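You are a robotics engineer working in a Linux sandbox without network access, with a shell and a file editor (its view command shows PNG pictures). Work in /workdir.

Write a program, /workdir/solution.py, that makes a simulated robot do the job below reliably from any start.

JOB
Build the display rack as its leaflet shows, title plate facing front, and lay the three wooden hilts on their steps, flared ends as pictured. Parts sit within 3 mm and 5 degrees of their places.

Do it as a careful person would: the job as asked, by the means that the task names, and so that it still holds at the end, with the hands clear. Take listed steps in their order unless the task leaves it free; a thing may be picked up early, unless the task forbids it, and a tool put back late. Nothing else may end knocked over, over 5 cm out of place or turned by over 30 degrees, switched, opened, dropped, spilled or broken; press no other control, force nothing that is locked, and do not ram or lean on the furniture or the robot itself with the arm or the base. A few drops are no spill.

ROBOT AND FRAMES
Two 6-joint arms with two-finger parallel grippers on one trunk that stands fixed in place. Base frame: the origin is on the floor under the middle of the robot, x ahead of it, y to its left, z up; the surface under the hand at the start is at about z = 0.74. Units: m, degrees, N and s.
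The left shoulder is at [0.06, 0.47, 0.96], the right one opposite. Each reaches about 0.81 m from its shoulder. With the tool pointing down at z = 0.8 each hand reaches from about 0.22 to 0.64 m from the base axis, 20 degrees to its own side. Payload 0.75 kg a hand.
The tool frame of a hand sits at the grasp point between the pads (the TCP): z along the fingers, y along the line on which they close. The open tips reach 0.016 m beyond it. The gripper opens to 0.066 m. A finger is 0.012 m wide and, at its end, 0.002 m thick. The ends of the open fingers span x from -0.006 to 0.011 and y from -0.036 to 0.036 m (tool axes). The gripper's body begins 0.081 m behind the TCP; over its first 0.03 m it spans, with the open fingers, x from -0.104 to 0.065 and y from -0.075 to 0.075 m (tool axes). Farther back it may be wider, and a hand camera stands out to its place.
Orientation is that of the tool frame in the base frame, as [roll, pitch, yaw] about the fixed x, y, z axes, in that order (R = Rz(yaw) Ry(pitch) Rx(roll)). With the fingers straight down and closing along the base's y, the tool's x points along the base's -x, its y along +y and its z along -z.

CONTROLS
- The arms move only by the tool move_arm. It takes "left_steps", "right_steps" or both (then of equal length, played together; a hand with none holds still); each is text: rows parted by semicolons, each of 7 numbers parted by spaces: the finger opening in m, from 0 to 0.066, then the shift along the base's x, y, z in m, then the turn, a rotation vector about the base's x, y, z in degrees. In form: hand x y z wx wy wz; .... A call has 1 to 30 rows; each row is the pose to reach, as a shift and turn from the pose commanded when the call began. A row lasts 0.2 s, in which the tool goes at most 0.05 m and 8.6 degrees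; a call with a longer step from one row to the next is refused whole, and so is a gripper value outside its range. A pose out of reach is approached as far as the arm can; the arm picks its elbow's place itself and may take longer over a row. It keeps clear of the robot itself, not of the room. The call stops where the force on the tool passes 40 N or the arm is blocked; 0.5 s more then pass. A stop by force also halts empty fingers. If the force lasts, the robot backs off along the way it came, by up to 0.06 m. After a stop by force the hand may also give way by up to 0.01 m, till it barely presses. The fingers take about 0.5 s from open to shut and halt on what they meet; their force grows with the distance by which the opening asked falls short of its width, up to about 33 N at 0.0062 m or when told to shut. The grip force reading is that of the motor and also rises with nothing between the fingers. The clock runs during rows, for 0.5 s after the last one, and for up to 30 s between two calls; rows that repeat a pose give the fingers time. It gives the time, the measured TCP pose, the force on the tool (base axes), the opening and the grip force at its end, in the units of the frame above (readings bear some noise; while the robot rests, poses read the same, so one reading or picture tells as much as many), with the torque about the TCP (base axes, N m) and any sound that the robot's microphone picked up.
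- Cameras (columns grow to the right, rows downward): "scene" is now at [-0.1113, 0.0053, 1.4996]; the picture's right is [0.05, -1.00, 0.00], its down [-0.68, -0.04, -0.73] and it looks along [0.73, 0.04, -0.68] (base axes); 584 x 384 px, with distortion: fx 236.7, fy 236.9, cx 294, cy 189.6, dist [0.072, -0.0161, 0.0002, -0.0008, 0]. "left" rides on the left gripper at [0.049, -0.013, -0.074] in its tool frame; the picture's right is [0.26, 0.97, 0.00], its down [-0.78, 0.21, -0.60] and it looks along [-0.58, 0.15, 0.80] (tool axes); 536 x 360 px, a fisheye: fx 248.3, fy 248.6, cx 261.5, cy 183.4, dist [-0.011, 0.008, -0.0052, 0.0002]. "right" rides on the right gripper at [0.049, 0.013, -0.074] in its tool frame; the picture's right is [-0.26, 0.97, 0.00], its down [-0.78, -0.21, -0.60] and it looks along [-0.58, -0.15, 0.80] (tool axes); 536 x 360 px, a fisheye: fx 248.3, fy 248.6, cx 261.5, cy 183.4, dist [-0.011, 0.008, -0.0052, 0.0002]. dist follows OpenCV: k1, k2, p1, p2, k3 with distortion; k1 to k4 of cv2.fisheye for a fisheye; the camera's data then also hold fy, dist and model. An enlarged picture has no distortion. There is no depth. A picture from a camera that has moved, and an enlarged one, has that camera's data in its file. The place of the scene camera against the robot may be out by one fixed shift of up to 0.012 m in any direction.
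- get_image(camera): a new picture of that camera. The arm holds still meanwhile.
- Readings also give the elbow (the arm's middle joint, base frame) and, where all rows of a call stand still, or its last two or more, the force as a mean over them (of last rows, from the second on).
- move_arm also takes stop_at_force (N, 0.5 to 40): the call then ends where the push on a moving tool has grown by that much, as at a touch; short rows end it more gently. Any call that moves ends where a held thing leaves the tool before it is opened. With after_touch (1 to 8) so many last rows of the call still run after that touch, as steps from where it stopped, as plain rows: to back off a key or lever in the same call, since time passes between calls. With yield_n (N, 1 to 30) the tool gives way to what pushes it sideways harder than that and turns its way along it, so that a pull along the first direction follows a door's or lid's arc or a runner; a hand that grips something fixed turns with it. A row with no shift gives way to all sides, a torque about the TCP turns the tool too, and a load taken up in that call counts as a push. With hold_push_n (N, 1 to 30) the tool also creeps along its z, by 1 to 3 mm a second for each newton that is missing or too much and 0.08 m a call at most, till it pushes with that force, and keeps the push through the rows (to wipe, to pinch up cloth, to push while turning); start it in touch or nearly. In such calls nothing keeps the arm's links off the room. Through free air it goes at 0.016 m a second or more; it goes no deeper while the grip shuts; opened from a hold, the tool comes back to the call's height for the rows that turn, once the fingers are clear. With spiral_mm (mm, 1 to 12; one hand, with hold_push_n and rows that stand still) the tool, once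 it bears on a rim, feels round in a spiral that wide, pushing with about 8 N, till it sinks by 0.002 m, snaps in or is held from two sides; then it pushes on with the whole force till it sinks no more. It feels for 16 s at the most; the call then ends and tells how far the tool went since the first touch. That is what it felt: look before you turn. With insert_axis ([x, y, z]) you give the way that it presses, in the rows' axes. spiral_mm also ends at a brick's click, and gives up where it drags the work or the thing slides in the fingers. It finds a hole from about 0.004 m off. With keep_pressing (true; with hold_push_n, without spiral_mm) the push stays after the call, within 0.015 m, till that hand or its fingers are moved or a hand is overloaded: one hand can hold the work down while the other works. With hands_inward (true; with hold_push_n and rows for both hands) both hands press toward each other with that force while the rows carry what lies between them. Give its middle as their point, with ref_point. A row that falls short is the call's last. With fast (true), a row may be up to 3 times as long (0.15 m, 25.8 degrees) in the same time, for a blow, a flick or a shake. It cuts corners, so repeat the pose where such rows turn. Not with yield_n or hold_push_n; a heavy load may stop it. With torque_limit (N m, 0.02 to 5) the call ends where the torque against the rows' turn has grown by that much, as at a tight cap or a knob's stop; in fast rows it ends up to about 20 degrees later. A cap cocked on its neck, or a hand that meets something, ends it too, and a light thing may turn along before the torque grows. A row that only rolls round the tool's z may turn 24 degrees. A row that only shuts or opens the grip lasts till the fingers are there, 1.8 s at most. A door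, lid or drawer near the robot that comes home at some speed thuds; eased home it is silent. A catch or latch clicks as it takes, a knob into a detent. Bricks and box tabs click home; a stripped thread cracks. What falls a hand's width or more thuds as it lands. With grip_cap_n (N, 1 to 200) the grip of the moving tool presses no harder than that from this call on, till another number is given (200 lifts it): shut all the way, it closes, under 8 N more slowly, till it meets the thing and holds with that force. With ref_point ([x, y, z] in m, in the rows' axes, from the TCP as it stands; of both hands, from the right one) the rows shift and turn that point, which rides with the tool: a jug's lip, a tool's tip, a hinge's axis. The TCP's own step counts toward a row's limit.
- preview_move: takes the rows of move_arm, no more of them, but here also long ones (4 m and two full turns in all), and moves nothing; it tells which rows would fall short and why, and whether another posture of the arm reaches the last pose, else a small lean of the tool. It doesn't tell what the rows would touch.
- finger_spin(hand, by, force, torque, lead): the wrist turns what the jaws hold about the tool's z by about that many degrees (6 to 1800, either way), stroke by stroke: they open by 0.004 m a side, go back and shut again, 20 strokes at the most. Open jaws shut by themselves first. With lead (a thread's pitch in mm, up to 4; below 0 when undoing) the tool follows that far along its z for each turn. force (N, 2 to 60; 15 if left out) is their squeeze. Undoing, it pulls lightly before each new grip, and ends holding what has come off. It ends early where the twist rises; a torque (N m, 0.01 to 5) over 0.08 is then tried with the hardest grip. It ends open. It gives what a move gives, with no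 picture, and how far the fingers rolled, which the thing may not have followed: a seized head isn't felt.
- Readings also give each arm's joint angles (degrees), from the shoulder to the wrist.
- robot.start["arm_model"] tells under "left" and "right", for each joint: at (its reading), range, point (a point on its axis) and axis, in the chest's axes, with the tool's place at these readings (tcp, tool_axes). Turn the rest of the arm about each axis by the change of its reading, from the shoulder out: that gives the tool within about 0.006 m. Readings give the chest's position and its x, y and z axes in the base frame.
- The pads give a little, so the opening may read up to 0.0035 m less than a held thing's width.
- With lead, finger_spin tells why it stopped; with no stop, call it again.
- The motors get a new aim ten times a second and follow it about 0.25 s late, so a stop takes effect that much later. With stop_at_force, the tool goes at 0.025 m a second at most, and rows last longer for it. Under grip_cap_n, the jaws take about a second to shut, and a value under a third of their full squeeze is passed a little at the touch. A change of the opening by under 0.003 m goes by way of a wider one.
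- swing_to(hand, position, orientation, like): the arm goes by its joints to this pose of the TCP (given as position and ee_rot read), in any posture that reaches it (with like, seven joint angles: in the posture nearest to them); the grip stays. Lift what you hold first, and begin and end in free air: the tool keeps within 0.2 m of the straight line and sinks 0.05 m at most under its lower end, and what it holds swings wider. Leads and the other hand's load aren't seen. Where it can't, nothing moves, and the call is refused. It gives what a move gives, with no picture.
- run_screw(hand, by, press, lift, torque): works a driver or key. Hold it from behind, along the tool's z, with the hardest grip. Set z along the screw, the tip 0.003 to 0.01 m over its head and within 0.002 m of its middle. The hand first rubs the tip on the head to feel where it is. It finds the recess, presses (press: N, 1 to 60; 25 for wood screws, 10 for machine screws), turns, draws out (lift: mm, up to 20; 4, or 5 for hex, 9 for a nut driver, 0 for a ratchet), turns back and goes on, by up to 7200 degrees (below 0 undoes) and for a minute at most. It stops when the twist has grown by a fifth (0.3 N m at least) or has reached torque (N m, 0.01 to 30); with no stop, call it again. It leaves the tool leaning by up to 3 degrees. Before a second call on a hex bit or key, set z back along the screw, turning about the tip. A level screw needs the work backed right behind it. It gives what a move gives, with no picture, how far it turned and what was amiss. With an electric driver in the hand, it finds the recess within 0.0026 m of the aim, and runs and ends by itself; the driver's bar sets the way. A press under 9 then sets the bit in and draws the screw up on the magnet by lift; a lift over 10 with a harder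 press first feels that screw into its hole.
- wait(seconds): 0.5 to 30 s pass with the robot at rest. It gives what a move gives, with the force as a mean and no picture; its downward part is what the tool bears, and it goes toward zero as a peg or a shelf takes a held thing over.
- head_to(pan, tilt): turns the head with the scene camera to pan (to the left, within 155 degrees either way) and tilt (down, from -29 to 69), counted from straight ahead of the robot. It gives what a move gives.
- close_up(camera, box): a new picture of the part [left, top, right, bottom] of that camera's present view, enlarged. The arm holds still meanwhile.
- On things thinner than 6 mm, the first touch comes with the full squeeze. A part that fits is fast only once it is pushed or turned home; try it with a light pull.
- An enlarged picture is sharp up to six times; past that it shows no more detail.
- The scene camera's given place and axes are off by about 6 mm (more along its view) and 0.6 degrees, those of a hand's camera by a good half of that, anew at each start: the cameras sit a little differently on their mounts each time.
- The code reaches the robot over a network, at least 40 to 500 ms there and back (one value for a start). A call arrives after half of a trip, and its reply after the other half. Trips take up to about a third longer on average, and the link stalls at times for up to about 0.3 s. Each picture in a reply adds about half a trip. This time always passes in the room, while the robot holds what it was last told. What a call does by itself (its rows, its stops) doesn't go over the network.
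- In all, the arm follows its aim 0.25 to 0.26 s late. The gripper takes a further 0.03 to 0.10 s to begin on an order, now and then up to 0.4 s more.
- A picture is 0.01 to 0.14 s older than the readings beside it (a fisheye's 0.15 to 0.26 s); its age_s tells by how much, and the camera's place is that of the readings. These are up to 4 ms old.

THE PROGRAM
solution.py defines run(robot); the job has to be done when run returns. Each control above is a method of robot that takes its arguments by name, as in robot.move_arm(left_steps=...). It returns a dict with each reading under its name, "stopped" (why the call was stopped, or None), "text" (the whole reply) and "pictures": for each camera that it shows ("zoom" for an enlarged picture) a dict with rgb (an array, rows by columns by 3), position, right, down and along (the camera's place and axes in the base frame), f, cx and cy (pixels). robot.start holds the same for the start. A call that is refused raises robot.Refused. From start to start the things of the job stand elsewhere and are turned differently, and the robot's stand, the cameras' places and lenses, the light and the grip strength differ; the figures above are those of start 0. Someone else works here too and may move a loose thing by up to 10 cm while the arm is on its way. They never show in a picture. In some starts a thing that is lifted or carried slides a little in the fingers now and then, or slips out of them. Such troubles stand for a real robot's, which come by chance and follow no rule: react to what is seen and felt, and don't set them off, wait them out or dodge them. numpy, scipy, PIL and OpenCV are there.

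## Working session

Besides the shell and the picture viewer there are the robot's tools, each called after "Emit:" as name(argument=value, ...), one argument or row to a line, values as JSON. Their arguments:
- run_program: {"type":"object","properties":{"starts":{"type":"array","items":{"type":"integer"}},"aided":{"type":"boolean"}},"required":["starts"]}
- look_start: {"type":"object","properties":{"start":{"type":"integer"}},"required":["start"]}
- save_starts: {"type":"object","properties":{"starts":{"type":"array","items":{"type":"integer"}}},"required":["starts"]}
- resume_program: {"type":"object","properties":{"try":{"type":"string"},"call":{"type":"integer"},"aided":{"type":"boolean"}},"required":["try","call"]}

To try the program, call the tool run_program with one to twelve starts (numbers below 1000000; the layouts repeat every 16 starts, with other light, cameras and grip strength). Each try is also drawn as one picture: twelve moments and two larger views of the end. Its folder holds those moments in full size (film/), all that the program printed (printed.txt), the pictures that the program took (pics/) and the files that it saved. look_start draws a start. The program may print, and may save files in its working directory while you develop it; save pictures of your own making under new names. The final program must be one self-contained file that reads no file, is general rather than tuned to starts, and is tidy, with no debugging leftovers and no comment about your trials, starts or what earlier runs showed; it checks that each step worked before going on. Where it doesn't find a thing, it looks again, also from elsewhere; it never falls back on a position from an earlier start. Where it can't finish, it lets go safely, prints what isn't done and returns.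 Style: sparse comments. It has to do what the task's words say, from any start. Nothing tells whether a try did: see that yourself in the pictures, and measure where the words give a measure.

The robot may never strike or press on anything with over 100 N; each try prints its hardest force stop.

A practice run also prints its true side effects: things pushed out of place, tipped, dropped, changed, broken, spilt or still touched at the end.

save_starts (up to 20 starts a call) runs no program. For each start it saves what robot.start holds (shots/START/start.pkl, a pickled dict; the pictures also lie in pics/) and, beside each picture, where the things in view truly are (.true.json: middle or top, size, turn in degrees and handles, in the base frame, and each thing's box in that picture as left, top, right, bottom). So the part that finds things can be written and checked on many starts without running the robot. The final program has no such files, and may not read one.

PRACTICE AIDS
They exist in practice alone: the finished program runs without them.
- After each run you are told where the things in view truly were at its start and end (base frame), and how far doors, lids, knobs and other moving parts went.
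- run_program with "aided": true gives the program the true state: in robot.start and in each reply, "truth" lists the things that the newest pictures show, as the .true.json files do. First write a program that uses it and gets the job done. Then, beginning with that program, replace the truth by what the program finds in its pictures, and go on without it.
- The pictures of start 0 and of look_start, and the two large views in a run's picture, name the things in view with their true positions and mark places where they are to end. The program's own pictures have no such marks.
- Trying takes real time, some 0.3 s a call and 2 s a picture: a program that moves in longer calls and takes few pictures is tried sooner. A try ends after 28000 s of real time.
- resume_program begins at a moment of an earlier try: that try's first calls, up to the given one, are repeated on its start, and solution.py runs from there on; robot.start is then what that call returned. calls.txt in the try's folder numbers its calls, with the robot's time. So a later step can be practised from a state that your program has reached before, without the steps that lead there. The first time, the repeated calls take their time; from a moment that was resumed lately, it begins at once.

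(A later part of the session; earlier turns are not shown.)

```bash
cd /workdir && cat src/c_kin.py src/d_parts.py src/e_arm.py
```

```text
# ---------------------------------------------------------------- kinematics

JOINTS = [0, 1, 3, 4, 5, 6]
UPPER_ARM, FOREARM, HAND = np.array([0.05955, 0, 0.3]), 0.3, 0.1997


def rz(a):
    c, s = np.cos(a), np.sin(a)
    return np.array([[c, -s, 0], [s, c, 0], [0, 0, 1]])


def ry(a):
    c, s = np.cos(a), np.sin(a)
    return np.array([[c, 0, s], [0, 1, 0], [-s, 0, c]])


class Chain:
    """One arm; joint angles in radians, without the dummy third joint."""

    def __init__(self, model, chest):
        self.shoulder = np.array(chest) + model["point"][1]
        self.way = np.sign(model["axis"][0][2])
        self.low, self.high = np.radians(np.array(model["range"])[JOINTS]).T

    def links(self, q):
        base = rz(self.way * q[0])
        upper, fore = base @ ry(q[1]), base @ ry(q[1] + q[2])
        elbow = self.shoulder + upper @ UPPER_ARM
        wrist = elbow + fore[:, 2] * FOREARM
        rolled = fore @ rz(self.way * q[3])
        tool = rolled @ ry(q[4]) @ rz(self.way * q[5])
        axes = np.array([self.way * EZ, base[:, 1], base[:, 1], self.way * fore[:, 2], rolled[:, 1],
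                         self.way * tool[:, 2]])
        points = np.array([self.shoulder, self.shoulder, elbow, wrist, wrist, wrist])
        return pose(wrist + tool[:, 2] * HAND, tool), axes, points

    def fk(self, q):
        return self.links(q)[0]

    def jacobian(self, q):
        """Motion of the tool in its own axes by the joints."""
        T, axes, points = self.links(q)
        return np.vstack([(np.cross(axes, T[:3, 3] - points) @ T[:3, :3]).T, (axes @ T[:3, :3]).T])

    def solutions(self, T, margin=0.0):
        d = T[:3, 3] - T[:3, 2] * HAND - self.shoulder
        upper, reach = np.linalg.norm(UPPER_ARM), np.linalg.norm(d)
        c = (reach ** 2 - upper ** 2 - FOREARM ** 2) / (2 * upper * FOREARM)
        if abs(c) > 1:
            return []
        bend, crank = np.arccos(c), np.arctan2(UPPER_ARM[0], UPPER_ARM[2])
        waist = np.arctan2(d[1], d[0])
        lean = np.arctan2(np.hypot(d[0], d[1]), d[2]) - np.arctan2(FOREARM * np.sin(bend), upper + FOREARM * c)
        M = (rz(waist) @ ry(lean + bend)).T @ T[:3, :3]
        found = []
        for s in (1, -1):
            q = np.array([self.way * waist, lean - crank, bend + crank, self.way * np.arctan2(s * M[1, 2], s * M[0, 2]),
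                          s * np.arccos(np.clip(M[2, 2], -1, 1)), self.way * np.arctan2(s * M[2, 1], -s * M[2, 0])])
            if (q > self.low + margin).all() and (q < self.high - margin).all():
                found.append(q)
        return found

    def ik(self, T, near, margin=0.0):
        found = self.solutions(T, margin)
        return min(found, key=lambda q: np.abs(q - near).sum()) if found else None

    def from_reading(self, angles, T):
        """The joint angles, sharpened by the finer reading of the tool's place."""
        q = np.radians(np.array(angles)[JOINTS])
        w = np.r_[np.full(3, 1 / (0.1 * MM)), np.full(3, 1 / np.radians(0.1))]
        A = np.vstack([self.jacobian(q) * w[:, None], np.eye(6) / np.radians(0.1)])
        return q + np.linalg.lstsq(A, np.r_[offset(self.fk(q), T) * w, np.zeros(6)], rcond=None)[0]


def read_pose(reply, side):
    return pose(reply[side + "_position"], Rotation.from_euler("xyz", reply[side + "_ee_rot"], degrees=True).as_matrix())


# ---------------------------------------------------------------- the kit, in mm from the middle of the plinth's place

TABLE, PLINTH_TOP = -12.0, 19.0
SLOT_X, SLOT_Y, PLATE_X = 12.5, 70.0, -82.5
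STEPS = [(-50.0, 30.0), (0.0, 60.0), (50.0, 90.0)]
WINDOW_X, WINDOW_Z, RAIL_HOLE = 47.0, 46.0, 91.0
HILT_REST = 24.5
SIDES = (-1, 1)


def mat_shape():
    s = Shape().box((-177.3, 300), (-425, 419.6), (TABLE, 0), 0.5, weight=0.3)
    for i, j in itertools.product(SIDES, SIDES):
        for x, y in ((106, 120), (67.5, 158.5)):
            s.turned([(0, 7.5), (11, 7.5), (11, 0)], i * x, j * y, creases=(1,))

    def holder(x, y, length, width, height):
        return s.box((x - length / 2, x + length / 2), (y - width / 2, y + width / 2), (0, height), 0.6)

    for x, y in itertools.product((-137.5, -65.5), (210, 275, 340)):
        holder(x, y, 36.5, 25.5, 12).slot(x, y, 12, 21, 10)
    for x in (12.5, 92.5):
        holder(x, 355, 24.7, 24.7, 20.6).bore(x, 355, 20.6, 4.5)
    for y in (215, 285):
        holder(57.5, y, 97.4, 29.2, 15.3)
    for y in (-245, -365):
        holder(112.5, y, 28, 8, 10)
    for x, y, i in itertools.product((-122.5, -47.5, 27.5), (-250, -370), SIDES):
        s.block((x + i * 11, x + i * 21), (y - 5, y + 5), (0, 13))
    return holder(-152.5, 0, 14.3, 91, 7.5)


def room_shape():
    s = Shape().block((-400, 900), (-1000, 1000), (-200, TABLE))
    s.block((-400, 900), (505, 1000), (TABLE, 70))
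    return s.solid([(x, y, z) for x, z in ((148, 0), (250, 330), (330, 0)) for y in (-222, 163)])


def plinth_shape():
    s = Shape(1).box((-97.3, 97.3), (-150, 150), (0, PLINTH_TOP), 1.0)
    for j in SIDES:
        s.slot(SLOT_X, j * SLOT_Y, PLINTH_TOP, 80.6, 12.6)
    return s.slot(PLATE_X, 0, PLINTH_TOP, 4.0, 81.2)


def tenon(s, half, width, depth):
    s.slab([(-half, -depth), (half, -depth), (half, 0), (-half, 0)], width, 0.4, skip=(2,))
    return s.block((-half, half), (-width, width), (-depth, 1))


def upright_shape():
    s = Shape().slab([(-75, 0), (75, 0), (75, 89.8), (25, 89.8), (25, 59.9), (-25, 59.9), (-25, 30), (-75, 30)], 9.5, 0.5)
    for x, z in STEPS:
        s.block((x - 25, 75), (-9.5, 9.5), (0, z)).slot(x, 0, z, 20.5, 9.4)
    for j in SIDES:
        s.rim([[WINDOW_X + i * 12.4, j * 9.5, WINDOW_Z + k * 7.3] for i, k in ((-1, -1), (1, -1), (1, 1), (-1, 1))], j * EY)
    return tenon(s, 40, 6, 15)


def saddle_shape():
    outline = [(-21, 0), (21, 0), (21, 20.2), (16.4, 20.2), (0, 3.9), (-16.4, 20.2), (-21, 20.2)]
    s = Shape(1).slab(outline, 8, 0.5)
    for i in SIDES:
        s.solid([(i * x, y, z) for x, z in outline[1:5] + [(0, 0)] for y in (-8, 8)])
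    return tenon(s, 10, 4.5, 10.3)


def peg_shape():
    p = [(0, 0), (0, 3.6), (20.2, 3.6), (20.2, 10.4), (24.7, 10.4), (29.5, 5.65), (43.4, 5.65), (49, 7.4),
         (58.4, 7.4), (60, 6.5), (60, 0)]
    return Shape(1).turned(p, creases=(4,), body=[p[:3], p[3:6], p[5:7], p[6:]])


def rail_shape():
    s = Shape().box((-116, 116), (-12, 12), (-6.8, 6.8), 0.6, foot=1)
    for i, up in itertools.product(SIDES, SIDES):
        s.bore(i * RAIL_HOLE, 0, up * 6.8, 4.05, up)
    return s


def plate_shape():
    return Shape().box((-1.45, 1.45), (-40, 40), (0, 30), 0.2, foot=1)


def hilt_shape():
    knob = [(-105, 0), (-105, 7), (-99, 14), (-95, 14), (-92, 13), (-88, 15), (-50, 15), (-46, 15), (-43, 15)]
    flare = [(31, 15), (33.5, 15), (37.5, 15), (83, 15), (86, 10), (92, 10), (97, 19), (105, 19), (105, 0)]
    s = Shape().turned(knob, creases=(6, 7)).turned(flare, creases=(1, 2, 3, 6, 7), body=[flare[:5], flare[4:6], flare[5:]])
    return s.turned([(-43, 16), (31, 16)], outline=False)


# ---------------------------------------------------------------- the gripper, in mm in the tool's axes

WIDEST, TIP = 66.0, np.array([3.0, 0, 16.0])


def finger_shape(side):
    def face(x, z, back=0.0):
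        return np.array([x, side * (0.1012 * (16 - z) - 0.22 + back), z])

    inner, s = unit([0, -side, -0.1]), Shape(1)
    a, b, c = face(7.9, 16), face(-1.8, 16), face(1.9, -1.55)
    s.edge(b, face(-25.5, -50.4), inner, unit([-1, 0, 0.28])).edge(a, b, inner, EZ)
    s.edge(face(7.9, 16, 2), [14.4, side * 15.5, -15.4], unit([1, 0, 0.2]), unit([0, side, 0.45]))
    s.edge(c, face(-17, -54.4), inner, unit([1, 0, -0.3]), -1, 0.6, 1)
    s.edge(c, face(6.8, -26), inner, unit([-1, 0, -0.2]), -1, 0.6)
    blade = ((7.9, 16, 2), (-1.8, 16, 2), (18, -34, 20), (-20, -34, 20))
    root = ((18, -34, 20), (-20, -34, 20), (27, -45, 19), (-28, -48, 19), (27, -58, 18), (-28, -58, 18),
            (18, -72, 17), (-21, -72, 17))
    for piece in (blade, root):
        s.solid([face(x, z, k * back) for x, z, back in piece for k in (0, 1)])
    return s


def palm_shape(side):
    s = Shape().block((-26, 26), (-75, 75), (-102, -70)).block((-42, 30), (-25, 25), (-175, -80))
    s.solid([(x, y - side * 13, z) for x, z in ((26, -76), (49, -71), (63, -84), (49, -97), (26, -92)) for y in (-12, 12)])
    return s.solid([(x, y, z) for x, z in ((-41, -110), (-74, -106), (-111, -92), (-121, -117), (-84, -139), (-41, -136))
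                    for y in (-25, 25)])


def nominal_mount(side):
    return camera_pose(dict(position=[0.0485, -0.013 * side, -0.0742], right=[0.26 * side, 0.966, 0],
                            down=[-0.775, 0.207 * side, -0.6], along=[-0.58, 0.153 * side, 0.8]))


# ---------------------------------------------------------------- one arm, calibrated by what its camera sees

FRICTION = np.radians([0.18, 0.3, 0.38, 0.15, 0.15, 0.25])
LOAD_FRICTION = np.radians([0, 0.08, 0, 0, 0, 0])
SAG = np.radians([0, 0.17, 0.2, 1.5, 0.8, 0])
WANDER = spread(0.6, 0.12)
FOREARM_SHAPE = Shape().block((-45, 45), (-35, 35), (-20, 310))
UPPER_ARM_SHAPE = Shape().block((-35, 85), (-40, 40), (0, 330))
FINGER_SHAPES = {side: finger_shape(side) for side in SIDES}


class Trouble(Exception):
    pass


class Arm:
    """Poses are in the kit's frame. The error state holds base, joint, local and mount offsets."""

    def __init__(self, robot, side):
        self.robot, self.side, self.name = robot, side, "left" if side > 0 else "right"
        start = robot.start
        self.chain = Chain(start["arm_model"][self.name], start["chest position"])
        self.base, self.mount = np.eye(4), nominal_mount(side)
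        self.told_mount = inv(read_pose(start, self.name)) @ camera_pose(start["pictures"][self.name])
        self.error = np.zeros(24)
        self.doubt = np.diag(np.r_[spread(7, 0.7), np.radians(np.full(6, 1.6)), WANDER, spread(0.5, 0.3)] ** 2)
        self.camera = Frame()
        self.tool = Frame(inv(self.mount), self.camera, palm_shape(side))
        self.fingers = [Frame(None, self.tool, FINGER_SHAPES[s], grow=0.8 * MM) for s in SIDES]
        self.held, self.q, self.opening = None, None, WIDEST
        self.bias, self.band, self.way = np.zeros(6), np.zeros(6), np.zeros(6)
        self.read(start)
        self.anchor()

    # -- model

    def camera_at(self, q, error=None):
        e = self.error if error is None else error
        pivot = pose(self.chain.shoulder)
        base = self.base @ nudge(pivot, e[:6]) @ inv(pivot)
        return nudge(nudge(base @ self.chain.fk(q + e[6:12]), e[12:18]) @ self.mount, e[18:])

    def tool_at(self, q):
        return self.camera_at(q) @ self.tool.T

    def solve(self, T, near=None, margin=0.05):
        """Joint readings that put the tool there, with the wrist well off its singular posture."""
        e, pivot = self.error, pose(self.chain.shoulder)
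        base = self.base @ nudge(pivot, e[:6]) @ inv(pivot)
        for q in self.chain.solutions(inv(base) @ T @ inv(nudge(np.eye(4), e[12:18])), margin):
            if q[4] > 0.1 + 2 * margin and q[2] > 0.3 + 2 * margin:
                return q - e[6:12]
        return None

    def sensitivity(self):
        T = self.camera_at(self.q)
        return np.array([offset(T, self.camera_at(self.q, self.error + d)) for d in np.eye(24) * 1e-5]).T / 1e-5

    def place(self, q):
        if self.q is not None:
            keep = np.ones(24)
            keep[12:18] = np.exp(-np.linalg.norm(q - self.q) / 0.5)
            self.error, self.doubt = self.error * keep, self.doubt * np.outer(keep, keep)
            self.doubt[12:18, 12:18] += np.diag((1 - keep[12:18] ** 2) * WANDER ** 2)
        self.q, self.camera.T = q, self.camera_at(q)

    def predict(self):
        self.J = self.sensitivity()
        self.expected = self.J @ self.doubt @ self.J.T + np.diag(spread(0.15, 0.04) ** 2)
        return self.camera.expect(self.expected, self.camera_at(self.q))

    def learn(self):
        gain = self.doubt @ self.J.T @ np.linalg.inv(self.expected)
        self.error = self.error + gain @ offset(self.camera.mean, self.camera.T)
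        self.doubt = self.doubt - gain @ (self.expected - self.camera.cov) @ gain.T
        self.tool.T = inv(nudge(self.mount, self.error[18:]))

    def hand(self, T, opening):
        return [(T @ at(0, s * opening / 2, 0), FINGER_SHAPES[s]) for s in SIDES] + [(T, self.tool.shape)]

    def limbs(self, q):
        upper = self.base[:3, :3] @ rz(self.chain.way * q[0]) @ ry(q[1])
        shoulder = apply(self.base, self.chain.shoulder)
        return [(pose(shoulder + upper @ UPPER_ARM, upper @ ry(q[2])), FOREARM_SHAPE),
                (pose(shoulder, upper), UPPER_ARM_SHAPE)]

    def body(self, q, opening=None):
        T = self.tool_at(q)
        load = [(T @ inv(self.tool.world) @ self.held.world, self.held.shape)] if self.held else []
        return self.hand(T, self.width if opening is None else opening) + load + self.limbs(q)

    # -- controls

    def read(self, reply):
        self.width = reply[self.name + "_grip_width"] / MM
        self.force = self.base[:3, :3] @ reply[self.name + "_contact_force"]
        for s, finger in zip(SIDES, self.fingers):
            finger.T = at(0, s * self.width / 2, 0)
        self.place(self.chain.from_reading(reply[self.name + "_joint angles"], read_pose(reply, self.name)))

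    def picture(self, box=None):
        if box is None:
            picture = self.robot.get_image(camera=self.name)["pictures"][self.name]
        else:
            picture = self.robot.close_up(camera=self.name, box=box)["pictures"]["zoom"]
        T = camera_pose(picture) @ inv(self.told_mount)
        self.place(self.q + np.linalg.lstsq(self.chain.jacobian(self.q), offset(self.chain.fk(self.q), T), rcond=1e-3)[0])
        return View(picture, self.camera)

    def anchor(self):
        """Makes the commanded pose a known one, where the arm is."""
        self.way = np.zeros(6)
        self.aim = self.q + self.lead(self.q, self.way)
        T = self.chain.fk(self.aim)
        self.read(self.robot.swing_to(hand=self.name, position=T[:3, 3].tolist(),
                                      orientation=Rotation.from_matrix(T[:3, :3]).as_euler("xyz", degrees=True).tolist(),
                                      like=np.degrees(np.insert(self.aim, 2, 0)).tolist()))

    def send(self, aims, opening=None, **options):
        """Plays commanded joint angles as rows. Returns the reply."""
        self.opening = self.opening if opening is None else opening
        for k in range(0, len(aims), 30):
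            start, rows = self.chain.fk(self.aim), []
            for self.aim in aims[k:k + 30]:
                T = self.chain.fk(self.aim)
                row = np.r_[self.opening * MM, T[:3, 3] - start[:3, 3], np.degrees(logr(T[:3, :3] @ start[:3, :3].T))]
                rows.append(" ".join("%.6f" % v for v in row))
            reply = self.robot.move_arm(**{self.name + "_steps": ";".join(rows)}, **options)
            self.read(reply)
            if reply["stopped"]:
                self.anchor()
                break
        return reply

    def lead(self, q, way):
        """How far the command must lie from joints that last went that way."""
        T, axes, points = self.chain.links(q)
        weights = [(2, 7.8, blend(pose(points[1]), pose(points[2]), 0.75)[:3, 3]),
                   (3, 7.2, 0.38 * points[2] + 0.62 * points[3]), (6, 7.4, points[3] + 0.095 * T[:3, 2])]
        load = sum(w * (np.arange(6) < n) * np.cross(axes, p - points)[:, 2] for n, w, p in weights)
        return self.bias + SAG * load + way * (FRICTION + self.band + LOAD_FRICTION * np.abs(load))

    def follow(self, path, speed=1.0, rest=0, touching=False, **options):
        """Goes through joint readings, leading each joint by its friction and sag."""
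        path = np.vstack([self.q, path])
        fine = np.vstack([np.linspace(a, b, 2 + int(np.abs(b - a).max() / 0.03))[1:] for a, b in zip(path, path[1:])])
        fine = np.vstack([self.q, fine])
        poses = [self.chain.fk(q) for q in fine]
        cost = [max(d / 0.036, a / 6.5) + 1e-6 for d, a in map(gap, poses, poses[1:])]
        cost = np.r_[0, np.cumsum(cost)] / speed
        s = np.linspace(0, 1, 2 + int(1.25 * cost[-1]))[1:]
        s = cost[-1] * (s - 0.25 * np.sin(2 * np.pi * s) / (2 * np.pi))
        rows = np.array([np.interp(s, cost, column) for column in fine.T]).T
        way, turn, last, aims = self.way, self.q, self.q, []
        for q in rows:
            turned = way * (q - last) <= 0
            turn = np.where(turned, turn, q)
            way = np.where(np.abs(q - turn) > np.radians(0.04), np.sign(q - turn), way)
            aims.append(q + self.lead(q, way))
            last = q
        before, reversed_ = self.q, way * self.way < 0
        reply = self.send(self.shorten(aims) + aims[-1:] * rest, **options)
        if not reply["stopped"]:
            self.way = way
            if not touching:
                self.adapt(before, reversed_)
        return reply

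    def adapt(self, before, reversed_):
        miss = self.aim - self.q - self.lead(self.q, self.way)
        travel = np.abs(self.q - before)
        sure = (travel > np.radians(0.08)) | (self.way * miss > 0)
        widen = 0.3 * self.way * miss * (sure & reversed_) * (travel.max() < 0.15)
        widen = np.clip(self.band + widen, -0.7 * FRICTION, 1.5 * FRICTION) - self.band
        self.band += widen
        self.bias += sure * miss - self.way * widen

    def shorten(self, aims):
        rows = [self.aim]
        for aim in aims:
            d, a = gap(self.chain.fk(rows[-1]), self.chain.fk(aim))
            rows.extend(np.linspace(rows[-1], aim, 2 + int(max(d / 0.046, a / 8)))[1:])
        return rows[1:]

    def line(self, T, start=None, margin=0.0):
        """Joint readings along a straight way of the tool, or None."""
        A = self.tool_at(self.q) if start is None else start
        d, a = gap(A, T)
        path = [self.solve(blend(A, T, s), margin=margin) for s in np.linspace(0, 1, 2 + int(max(d / 0.012, a / 5)))[1:]]
        if any(q is None for q in path) or np.abs(np.diff(path, axis=0)).max(initial=0) > 0.7:
            return None
        return path

    def glide(self, T, speed=0.4, **options):
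        path = self.line(T)
        if path is None or np.abs(path[0] - self.q).max() > 0.7:
            raise Trouble("the %s arm can't get there in a straight line" % self.name)
        return self.follow(path, speed, **options)

    def creep(self, T, way, stops):
        """Nears a pose in steps along one way, so that the joints keep their lag and each step mends the last."""
        for stop in stops:
            if (T[:3, 3] - self.tool_at(self.q)[:3, 3]) @ way > (stop + 0.8) * MM:
                self.glide(shifted(T, -way * stop * MM))

    def grip(self, opening, rows=2, **options):
        return self.send([self.aim] * rows, opening, **options)

    def route(self, goal, obstacles, opening=None, margin=22 * MM):
        """Waypoints to the goal that keep clear: straight if it can be, else over the top."""
        def clearance(q):
            return obstacles.clearance(self.body(q, opening), 80 * MM, 0.0)

        def free(a, b, near_a, near_b):
            sweep = max(np.abs(b - a) @ [0.7, 0.7, 0.5, 0.25, 0.25, 0.12], 1e-6)
            s = 0.0
            while s < 1:
                room = clearance(a + s * (b - a))
                need = min(margin, near_a + 0.08 * s * sweep, near_b + 0.08 * (1 - s) * sweep)
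                if room < need - 2 * MM:
                    return False
                s += (room - need + 15 * MM) / sweep
            return True

        def ladder(q):
            T, near = self.tool_at(q), min(clearance(q), margin)
            inward = unit((apply(self.base, self.chain.shoulder) - T[:3, 3]) * [1, 1, 0])
            yield [q], near
            for height, pull in itertools.product((0.04, 0.09, 0.16, 0.24), (0.1, 0.6)):
                up = self.solve(shifted(T, height * (EZ + pull * inward)))
                if up is not None and np.abs(up - q).max() < 1.2 and clearance(up) > margin and free(q, up, near, margin):
                    yield [q, up], margin

        starts, ends = list(ladder(self.q)), list(ladder(goal))
        for i, j in sorted(itertools.product(range(len(starts)), range(len(ends))), key=sum):
            (a, near_a), (b, near_b) = starts[i], ends[j]
            if free(a[-1], b[-1], near_a, near_b):
                return a[1:] + b[::-1]
        rng = np.random.default_rng(0)
        for _ in range(60):
            (a, near_a), (b, near_b) = starts[rng.integers(len(starts))], ends[rng.integers(len(ends))]
            via = (a[-1] + b[-1]) / 2 + rng.normal([0, -0.5, 0, 0, 0, 0], 0.35)
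            via = np.clip(via, np.maximum(self.chain.low + 0.1, [-9, -9, 0.5, -9, 0.3, -9]), self.chain.high - 0.1)
            if clearance(via) > margin and free(a[-1], via, near_a, margin) and free(via, b[-1], margin, near_b):
                return a[1:] + [via] + b[::-1]
        raise Trouble("the %s arm finds no clear way" % self.name)
```

```bash
cd /workdir && cat src/f_kinds.py src/g_find.py tmp/t2.py dev.py build.py mont.py
```

```text
# ---------------------------------------------------------------- sorts of parts

PAD = np.array([3.0, 0, 13.0])


class Grasp:
    def __init__(self, T, width, cost=0.0):
        self.T, self.width, self.cost = T, width, cost


class Kind:
    """How a part looks, how it can lie and where it can be pinched.

    colour: brightness range, redness and greenness, as logarithms against the mat.
    turns: the rotations that leave it the same. downs: directions that can point down at rest.
    pinches: point, closing axis, width and cost.
    """

    def __init__(self, name, count, shape, colour, turns, downs, pinches, homes=()):
        self.name, self.count, self.shape, self.colour = name, count, shape, colour
        self.downs, self.pinches, self.homes = downs, pinches, homes
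        self.turns = [pose(R=R) for R in turns]
        self.centre = (shape.points.min(0) + shape.points.max(0)) / 2
        self.radius = np.linalg.norm(shape.points - self.centre, axis=1).max()
        self.pitch = np.clip(self.radius / 25, 1.4 * MM, 3 * MM)
        self._grasps = None

    def resting(self, R):
        return pose(-(R @ self.centre) * [1, 1, 0] - EZ * (self.shape.points @ R[2]).min(), R)

    def rests(self, downs):
        """Poses on the plane z = 0, turned in steps that the edge search can bridge."""
        poses = []
        for down in map(unit, downs):
            period = 360 / sum(np.allclose(S[:3, :3] @ down, down) for S in self.turns)
            count = int(np.ceil(np.radians(period) * self.radius / (3.2 * self.pitch))) if period > 20 else 1
            R = align(down, -EZ) if down[2] < 0.99 else rot(EX, 180)
            poses += [self.resting(rot(EZ, period * k / count) @ R) for k in range(count)]
        return poses

    def nearest(self, goal, T):
        return min((goal @ S for S in self.turns), key=lambda G: gap(G, T)[1])

    def likeness(self, rgb, mat):
        """From 0 to 1: how like this part's colour each pixel is."""
        if self.colour is None:
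            return np.ones(rgb.shape[:-1], np.float32)
        r, g, b = np.moveaxis(np.log((rgb + 6) / (np.float32(mat) + 6)), -1, 0)
        low, high, red, green = self.colour
        light = (r + g + b) / 3
        off = ((light - np.clip(light, low, high)) / 0.2) ** 2 + ((r - b - red) / 0.26) ** 2
        return np.exp(-0.5 * (off + ((g - (r + b) / 2 - green) / 0.14) ** 2) ** 2)


def sorts():
    def about(axis, count):
        return [rot(axis, 360 * k / count) for k in range(count)]

    def hilt(colour, look, x):
        return Kind(colour + " hilt", 1, hilt_shape(), look, about(EZ, 24), [(1, 0, -0.02)],
                    [((0, 0, -4), EY, 31, 0)], [at(x, -310, 22) @ pose(R=rot(EX, 90))])

    upright = Kind("upright", 2, upright_shape(), (-0.25, 0.7, -0.04, 0.02), about(EZ, 1), [-EZ, EY, -EY],
                   [], [at(57.5, y, 16) for y in (215, 285)])
    rail = Kind("rail", 1, rail_shape(), (-0.4, 0.4, 0.33, 0.02), about(EZ, 2) + [rot(EX, 180), rot(EY, 180)], [-EZ, EY],
                [], [at(112.5, -305, 16.8, 90)])
    peg = Kind("peg", 2, peg_shape(), (-2.5, -0.75, -0.42, -0.04), about(EZ, 24), [-EZ, (1, 0, 0.09), EZ], [])
    saddle = Kind("saddle", 6, saddle_shape(), (-2.5, -0.75, -0.42, -0.04), about(EZ, 2),
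                  [-EZ, EY, EZ, EX, (0.684, 0, -0.73)], [])
    plate = Kind("title plate", 1, plate_shape(), (-0.8, 0.7, 0.5, 0.2), about(EZ, 1), [EX, -EX], [], [at(-152.5, 0, 0.5)])
    return [upright, rail, peg, saddle, plate, hilt("cream", (0.15, 0.9, -0.12, 0.0), -47.5),
            hilt("red", (-0.8, 0.1, 0.6, -0.32), 27.5), hilt("brown", (-0.9, -0.25, 0.02, -0.09), -122.5)]


# ---------------------------------------------------------------- finding parts

class Overhead(View):
    """What one eye saw of a rectangle of the table, redrawn as if it looked straight down."""

    def __init__(self, views, low, high, pitch):
        self.eye, self.pitch = views[0].frame.world[:3, 3], pitch
        x, y = np.meshgrid(np.arange(low[0], high[0], pitch), np.arange(high[1], low[1], -pitch))
        P = np.dstack([x, y, 0 * x])
        rgb, seen = np.zeros(P.shape, np.float32), np.zeros(x.shape, np.uint8)
        for view in views:
            uv = view.project(P)
            here = view.inside(uv, 2)
            blur = round(0.3 * pitch * view.f[0] / self.eye[2], 1)
            rgb[here], seen[here] = lookup(view.smooth(blur * (blur > 0.5)), uv[here]), 1
        super().__init__(dict(rgb=rgb, f=self.eye[2] / pitch, cx=(self.eye[0] - low[0]) / pitch,
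                              cy=(high[1] - self.eye[1]) / pitch), Frame(pose(self.eye, np.diag([1.0, -1, -1]))))
        self.seen = cv2.erode(seen, np.ones((5, 5), np.uint8))

    def prepare(self, likeness):
        """Edge strength near each pixel for 16 directions, first of either sign and then darker inside."""
        self.alike = cv2.dilate(likeness.astype(np.float32), np.ones((5, 5), np.uint8)) * self.seen
        level = np.log(self.image + 12)
        gx, gy = (cv2.Sobel(level, cv2.CV_32F, i, 1 - i, scale=1 / 8) for i in (1, 0))
        xx, xy, yy = ((a * b).mean(-1) for a, b in ((gx, gx), (gx, gy), (gy, gy)))
        maps = np.zeros((2, 16) + self.seen.shape, np.float32)
        for k in range(16):
            c, s = np.float32([np.cos(k * np.pi / 8), np.sin(k * np.pi / 8)])
            along = c * c * xx + 2 * c * s * xy + s * s * yy
            edge = along / (along + 5 * (xx + yy - along) + 0.04 ** 2) * self.alike
            for signed, e in enumerate((edge, edge * ((c * gx + s * gy).sum(-1) > 0))):
                maps[signed, k] = cv2.GaussianBlur(e, (0, 0), 0.9)
        self.maps = maps.ravel()
        return self

    def scores(self, shape, T, reach, spacing):
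        """How well the edges of a shape fit at each shift of up to so many pixels."""
        thing = Frame(T, shape=shape)
        m = Marks(self, thing, [thing], spacing)
        steps, (w, h) = np.arange(-reach, reach + 1), self.size
        if len(m) < 8:
            return np.zeros((len(steps), len(steps)))
        turn = np.rint(np.arctan2(m.normal[:, 1], m.normal[:, 0]) * 8 / np.pi).astype(int) % 16
        index = (turn + 16 * (m.sign != 0)) * w * h + np.rint(m.uv).astype(int) @ [1, w]
        found = self.maps.take(index[:, None] + (steps[:, None] * w + steps).ravel(), mode="clip")
        return (m.weight @ found / (m.weight.sum() + 2)).reshape(len(steps), -1)

    def proposals(self, kind, poses, spots, reach):
        """Scores and poses of the best fits round each spot, the best first."""
        out, n = [], int(reach / self.pitch) + 1
        for spot in spots:
            u, v = np.rint(self.project(spot)).astype(int)
            if self.alike[max(v - n, 0):v + n, max(u - n, 0):u + n].sum() * self.pitch ** 2 < 0.3 * kind.radius ** 2:
                continue
            starts = [shifted(T, spot) for T in poses]
            all_scores = np.array([self.scores(kind.shape, T, n, kind.radius / self.pitch / 4) for T in starts])
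            for _ in range(6):
                k, i, j = np.unravel_index(all_scores.argmax(), all_scores.shape)
                scale = self.pitch * (1 - apply(starts[k], kind.centre)[2] / self.eye[2])
                out.append((all_scores[k, i, j], shifted(starts[k], np.array([j - n, n - i, 0]) * scale)))
                all_scores[:, max(i - 3, 0):i + 4, max(j - 3, 0):j + 4] = 0
        return sorted(out, key=lambda p: -p[0])


def grid(low, high, step):
    x, y = (np.linspace(a, b, 1 + max(1, int(np.ceil((b - a) / step)))) for a, b in zip(low[:2], high[:2]))
    return np.array([(a, b, 0) for a in (x[1:] + x[:-1]) / 2 for b in (y[1:] + y[:-1]) / 2])


class Part(Frame):
    def __init__(self, kind, T, sigma):
        super().__init__(T, None, kind.shape, kind.name)
        self.kind, self.placed, self.sigma, self.merit = kind, False, sigma, 0.0
        self.loosen(sigma)

    @property
    def centre(self):
        return apply(self.world, self.kind.centre)

    def loosen(self, sigma):
        """A prior about the part's middle, in the kit's axes."""
        return self.expect(carried(sigma, shifted(self.world, -self.centre)))


FLAT, TUMBLED = spread([2, 2, 0.4], [0.4, 0.4, 5]), spread(5, 7)
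AREA = np.array([[-0.26, -0.56], [0.3, 0.54]])


class Bench:
    """What is known of the things on the table, in the kit's frame."""

    def __init__(self, robot):
        self.robot, self.kinds = robot, sorts()
        self.mat, self.room = Frame(shape=mat_shape()), Frame(shape=room_shape())
        self.plinth = Frame(shape=plinth_shape())
        self.parts, self.suspects, self.head, self.views = [], [], None, []

    @property
    def things(self):
        return [self.mat, self.plinth] + self.parts

    def loose(self, kind):
        return [p for p in self.parts if p.kind is kind and not p.placed]

    def missing(self, kind):
        return kind.count - sum(p.kind is kind for p in self.parts)

    def mat_colour(self, views):
        P = grid((-0.17, -0.42), (0.29, 0.41), 0.02) + EZ * MM
        P = P[~hidden(views[0].frame.world[:3, 3], P, self.things + [self.room] + views[0].bystanders)]
        seen = np.vstack([lookup(v.image, uv)[v.inside(uv)] for v in views for uv in [v.project(P)]])
        return np.median(seen if len(seen) > 10 else views[0].image.reshape(-1, 3), axis=0)

    def zooms(self, view, P):
        """Enlarged pictures from the head that cover these points."""
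        uv = view.project(P)
        uv = uv[view.inside(uv)]
        tile, low, high = view.size * 0.58 * view.f[0] / view.size[0], uv.min(0), uv.max(0)
        counts = np.maximum(np.ceil(((high - low) / tile - 0.1) / 0.9), 1).astype(int)
        last = np.clip(high - tile, 0, view.size - tile)
        corners = map(np.array, itertools.product(*map(np.linspace, np.minimum(low, last), last, counts)))
        boxes = [np.r_[c, c + tile].astype(int).tolist() for c in corners if ((uv >= c) & (uv < c + tile)).all(1).sum() > 3]
        return [View(self.robot.close_up(camera="scene", box=box)["pictures"]["zoom"], view.frame) for box in boxes]

    def find_kit(self):
        """Fixes the kit's frame. Returns the pose of the robot's base in it."""
        kit = Shape(0)
        kit.rows, kit.solids = self.mat.shape.rows[:8] + self.plinth.shape.rows, self.plinth.shape.solids
        kit = Kind("kit", 1, kit, None, [], [], [])
        for pan, tilt in ((0, 47), (0, 40), (15, 52), (-15, 52)):
            self.robot.head_to(pan=pan, tilt=tilt)
            picture = self.robot.get_image(camera="scene")["pictures"]["scene"]
            guess = shifted(camera_pose(picture), [-0.5, 0, -0.752])
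            self.head = Frame(guess)
            self.whole = View(picture, self.head)
            plan = Overhead([self.whole], (-0.55, -0.75), (0.6, 0.75), 0.004)
            plan.prepare(plan.seen)
            poses = [at(0, 0, 0, yaw) for yaw in np.arange(-12, 13, 2)]
            for _, T in plan.proposals(kit, poses, grid((-0.21, -0.21), (0.21, 0.21), 0.14), 0.072)[:8]:
                self.head.T = inv(T) @ guess
                self.head.expect(np.diag(spread(6, 0.6) ** 2) + carried(spread([4, 4, 2], [0.2, 0.2, 1.5]), self.head.T))
                if Fit([self.whole], self.things, self.things, [self.head]).search().refine().quality()[0] > 0.42:
                    self.photograph()
                    return self.head.T @ inv(camera_pose(picture))
        raise Trouble("the plinth is nowhere to be seen")

    def photograph(self, area=AREA):
        self.views = self.zooms(self.whole, grid(*area, 0.04))
        self.head.expect(4 * self.head.cov + np.diag(spread(0.5, 0.05) ** 2))
        Fit(self.views, self.things, self.things + [self.room], [self.head]).search(2).refine()

    def supported(self, kind, T, eye):
        """The pose moved along the line of sight onto the plinth, the mat or the table."""
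        centre = apply(T, kind.centre)
        for level, thing in ((PLINTH_TOP, self.plinth), (0.0, self.mat), (TABLE, None)):
            move = (centre - eye) * level * MM / (centre[2] - eye[2])
            if thing is None or thing.shape.solids[0].distance((centre + move) * [1, 1, 0] - EZ * MM * np.sign(0.5 - level)) < 0:
                return shifted(T, move)

    def examine(self, kind, T, views, sigma):
        """Fits a part near that pose; its merit tells how well edges and colour bear it out."""
        part = Part(kind, T, sigma)
        blockers = self.things + [self.room, part]
        fit = Fit(views, [part], blockers, [part]).search(2, 400).refine((2.0, 0.9))
        if fit.marks:
            quality, count = fit.quality()
            whole = sum(len(Marks(m.view, part, [part])) for m in fit.marks)
            alike = np.concatenate([np.max([kind.likeness(lookup(m.view.image, m.uv + k * MM * m.scale[:, None] * m.normal),
                                                          m.view.mat) for k in (-2, 2)], axis=0) for m in fit.marks])
            part.merit = quality * min(1, 1.6 * count / whole, 1.6 * alike.mean(), count / 25)
        return part

    def overlaps(self, part):
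        others = [p for p in self.parts + [self.plinth] if p is not part]
        return Obstacles(solids_of((p.world, p.shape) for p in others)).clearance([(part.world, part.shape)], 0.0) < -3 * MM

    def hunt(self, kind, views, area, downs, sigma=FLAT, also=(), enough=0.55):
        """Adds the missing parts of this kind that the views show in the area, lying with one of these sides down."""
        mat = self.mat_colour(views)
        for view in views:
            view.mat = mat
        found = [self.examine(kind, T, views, spread([1, 1, 0.4], [0.4, 0.4, 1])) for T in kind.homes]
        self.adopt(found, enough)
        if not self.missing(kind):
            return
        border = kind.radius + 0.06
        plan = Overhead(views, area[0] - border, area[1] + border, kind.pitch)
        known = [p for p in self.parts if p.parent is None and p.kind.colour == kind.colour]
        alike = kind.likeness(plan.image, mat)
        for solid in solids_of((p.world, p.shape) for p in known):
            cv2.fillConvexPoly(alike, cv2.convexHull(np.rint(plan.project(solid.skin)).astype(np.int32)), 0)
        step = np.clip(0.16 * plan.eye[2], 0.05, 0.12)
        proposals = plan.prepare(alike).proposals(kind, kind.rests(downs), grid(*area, step), step / 2)
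        found, tried = [], []
        for score, T in proposals:
            T = self.supported(kind, T, plan.eye)
            centre = apply(T, kind.centre)
            rivals = sum(np.linalg.norm(centre - c) < 0.6 * kind.radius for c in tried)
            if score > max(0.22, 0.55 * proposals[0][0]) and rivals < 4 and len(tried) < 8 + 6 * self.missing(kind):
                tried.append(centre)
                found.append(self.examine(kind, T, views + list(also), sigma))
                found[-1].score = score
        self.adopt(found, enough)
        return found

    def adopt(self, found, enough):
        for part in sorted(found, key=lambda p: -p.merit):
            if part.merit > enough and self.missing(part.kind) and not self.overlaps(part):
                self.parts.append(part)
from dev import *
import time
class Fake:
    def __init__(s,run):
        s.P=[loadpic(p[:-4]) for p in sorted(glob.glob(run+'/pics/*_scene.png')+glob.glob(run+'/pics/*_zoom.png'))[1:]]
    def head_to(s,**k): pass
    def get_image(s,**k): return {'pictures':{'scene':s.P[0]}}
def truth(n):
    d=json.load(open('shots/%d/pics/000_scene.true.json'%(n%16))); return d['things'] if isinstance(d,dict) else d
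def bench(run):
    r=Fake(run); b=Bench(r); b.zooms=lambda v,P:[View(p,v.frame) for p in r.P[1:]]; b.base=b.find_kit(); return b
def origin(tr):
    U=min([t['centre'] for t in tr if t['name']=='stepped upright'],key=lambda c:c[1]); return np.array([U[0]-0.0575,U[1]-0.215,0.752])
def err(p,tr,O):
    c=[t for t in tr if all(w in t['name'] for w in p.name.split())]; t=min(c,key=lambda t:np.linalg.norm(t['centre']-O-p.centre)); return (p.centre-t['centre']+O)*1000,t
if __name__=='__main__':
  for run in sys.argv[1:]:
    n=int(run.split('start')[1]); t0=time.time(); b=bench(run); tr=truth(n); O=origin(tr); out=[]
    print('==',n,(inv(b.base)[:3,3]-O)*1000,'%.1fs'%(time.time()-t0))
    for k in b.kinds:
        t0=time.time(); f=b.hunt(k,b.views,AREA,k.downs[:2]) or []
        s='%s %d/%d %.1fs:'%(k.name,k.count-b.missing(k),k.count,time.time()-t0)
        for p in b.loose(k):
            e=np.linalg.norm(err(p,tr,O)[0]); s+=' %.2f'%p.merit+('(%.0fmm!)'%e if e>2.5 else '')
        rest=[p for p in f if p not in b.parts and not b.overlaps(p)]
        for p in sorted(rest,key=lambda p:-p.merit)[:2]: s+=' [%.2f/%.2f %.0fmm]'%(p.merit,p.score,np.linalg.norm(err(p,tr,O)[0]))
        out.append(s)
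    print(' | '.join(out))
import json,pickle,glob,os,sys
def _load(*names):
    for n in names:
        exec(compile(open('/workdir/src/'+n+'.py').read(),n+'.py','exec'),globals())
_load(*sorted(os.path.basename(f)[:-3] for f in glob.glob('/workdir/src/*.py')))
np.set_printoptions(precision=2,suppress=True,linewidth=200)
def loadpic(n):
    c=json.load(open(n+'.json')); c['rgb']=cv2.imread(n+'.png')[...,::-1].copy(); return c
def draw(view,marks,scale=2,crop=None,gain=1.0,dots=True):
    im=view.rgb
    if gain!=1: im=(255*(im/255.)**(1/gain)).astype(np.uint8)
    im=cv2.resize(im[...,::-1],None,fx=scale,fy=scale,interpolation=cv2.INTER_CUBIC)
    for m in marks:
        if m.view is not view: continue
        uv=view.project(apply(m.thing.world,m.P))
        sup=getattr(m,'support',np.zeros(len(m)))
        for p,s in zip(uv,sup):
            q=(p+0.5)*scale-0.5
            cv2.circle(im,(int(q[0]*16),int(q[1]*16)),14,(0,255,0) if s>0.4 else (0,0,255),-1,cv2.LINE_AA,4)
    if crop is not None:
        l,t,r,b=[int(c*scale) for c in crop]; im=im[t:b,l:r]
    return im
def sheet(ims,cols,out='/workdir/tmp/a.png'):
    w=max(i.shape[1] for i in ims);h=max(i.shape[0] for i in ims)
    M=np.zeros((h*((len(ims)+cols-1)//cols),w*cols,3),np.uint8)
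    for k,i in enumerate(ims): M[k//cols*h:k//cols*h+i.shape[0],k%cols*w:k%cols*w+i.shape[1]]=i
    cv2.imwrite(out,M)
import sys,glob
parts=[open(f).read() for f in sorted(glob.glob('/workdir/src/*.py'))]+[open(f).read() for f in sys.argv[1:]]
open('/workdir/solution.py','w').write(''.join(parts))
compile(''.join(parts),'solution.py','exec')
import sys
from PIL import Image, ImageDraw
def mont(files,out,cols=2,scale=1.0):
    ims=[Image.open(f).convert('RGB') for f in files]
    ims=[i.resize((int(i.width*scale),int(i.height*scale)),Image.LANCZOS) if scale!=1 else i for i in ims]
    w=max(i.width for i in ims);h=max(i.height for i in ims)
    rows=(len(ims)+cols-1)//cols
    M=Image.new('RGB',(w*cols,h*rows))
    d=ImageDraw.Draw(M)
    for k,i in enumerate(ims):
        M.paste(i,(k%cols*w,k//cols*h)); d.text((k%cols*w+3,k//cols*h+3),files[k].split('/')[-1][:-4],fill=(255,255,0))
    M.save(out)
if __name__=='__main__':
    mont(sys.argv[4:],sys.argv[1],int(sys.argv[2]),float(sys.argv[3]))
```

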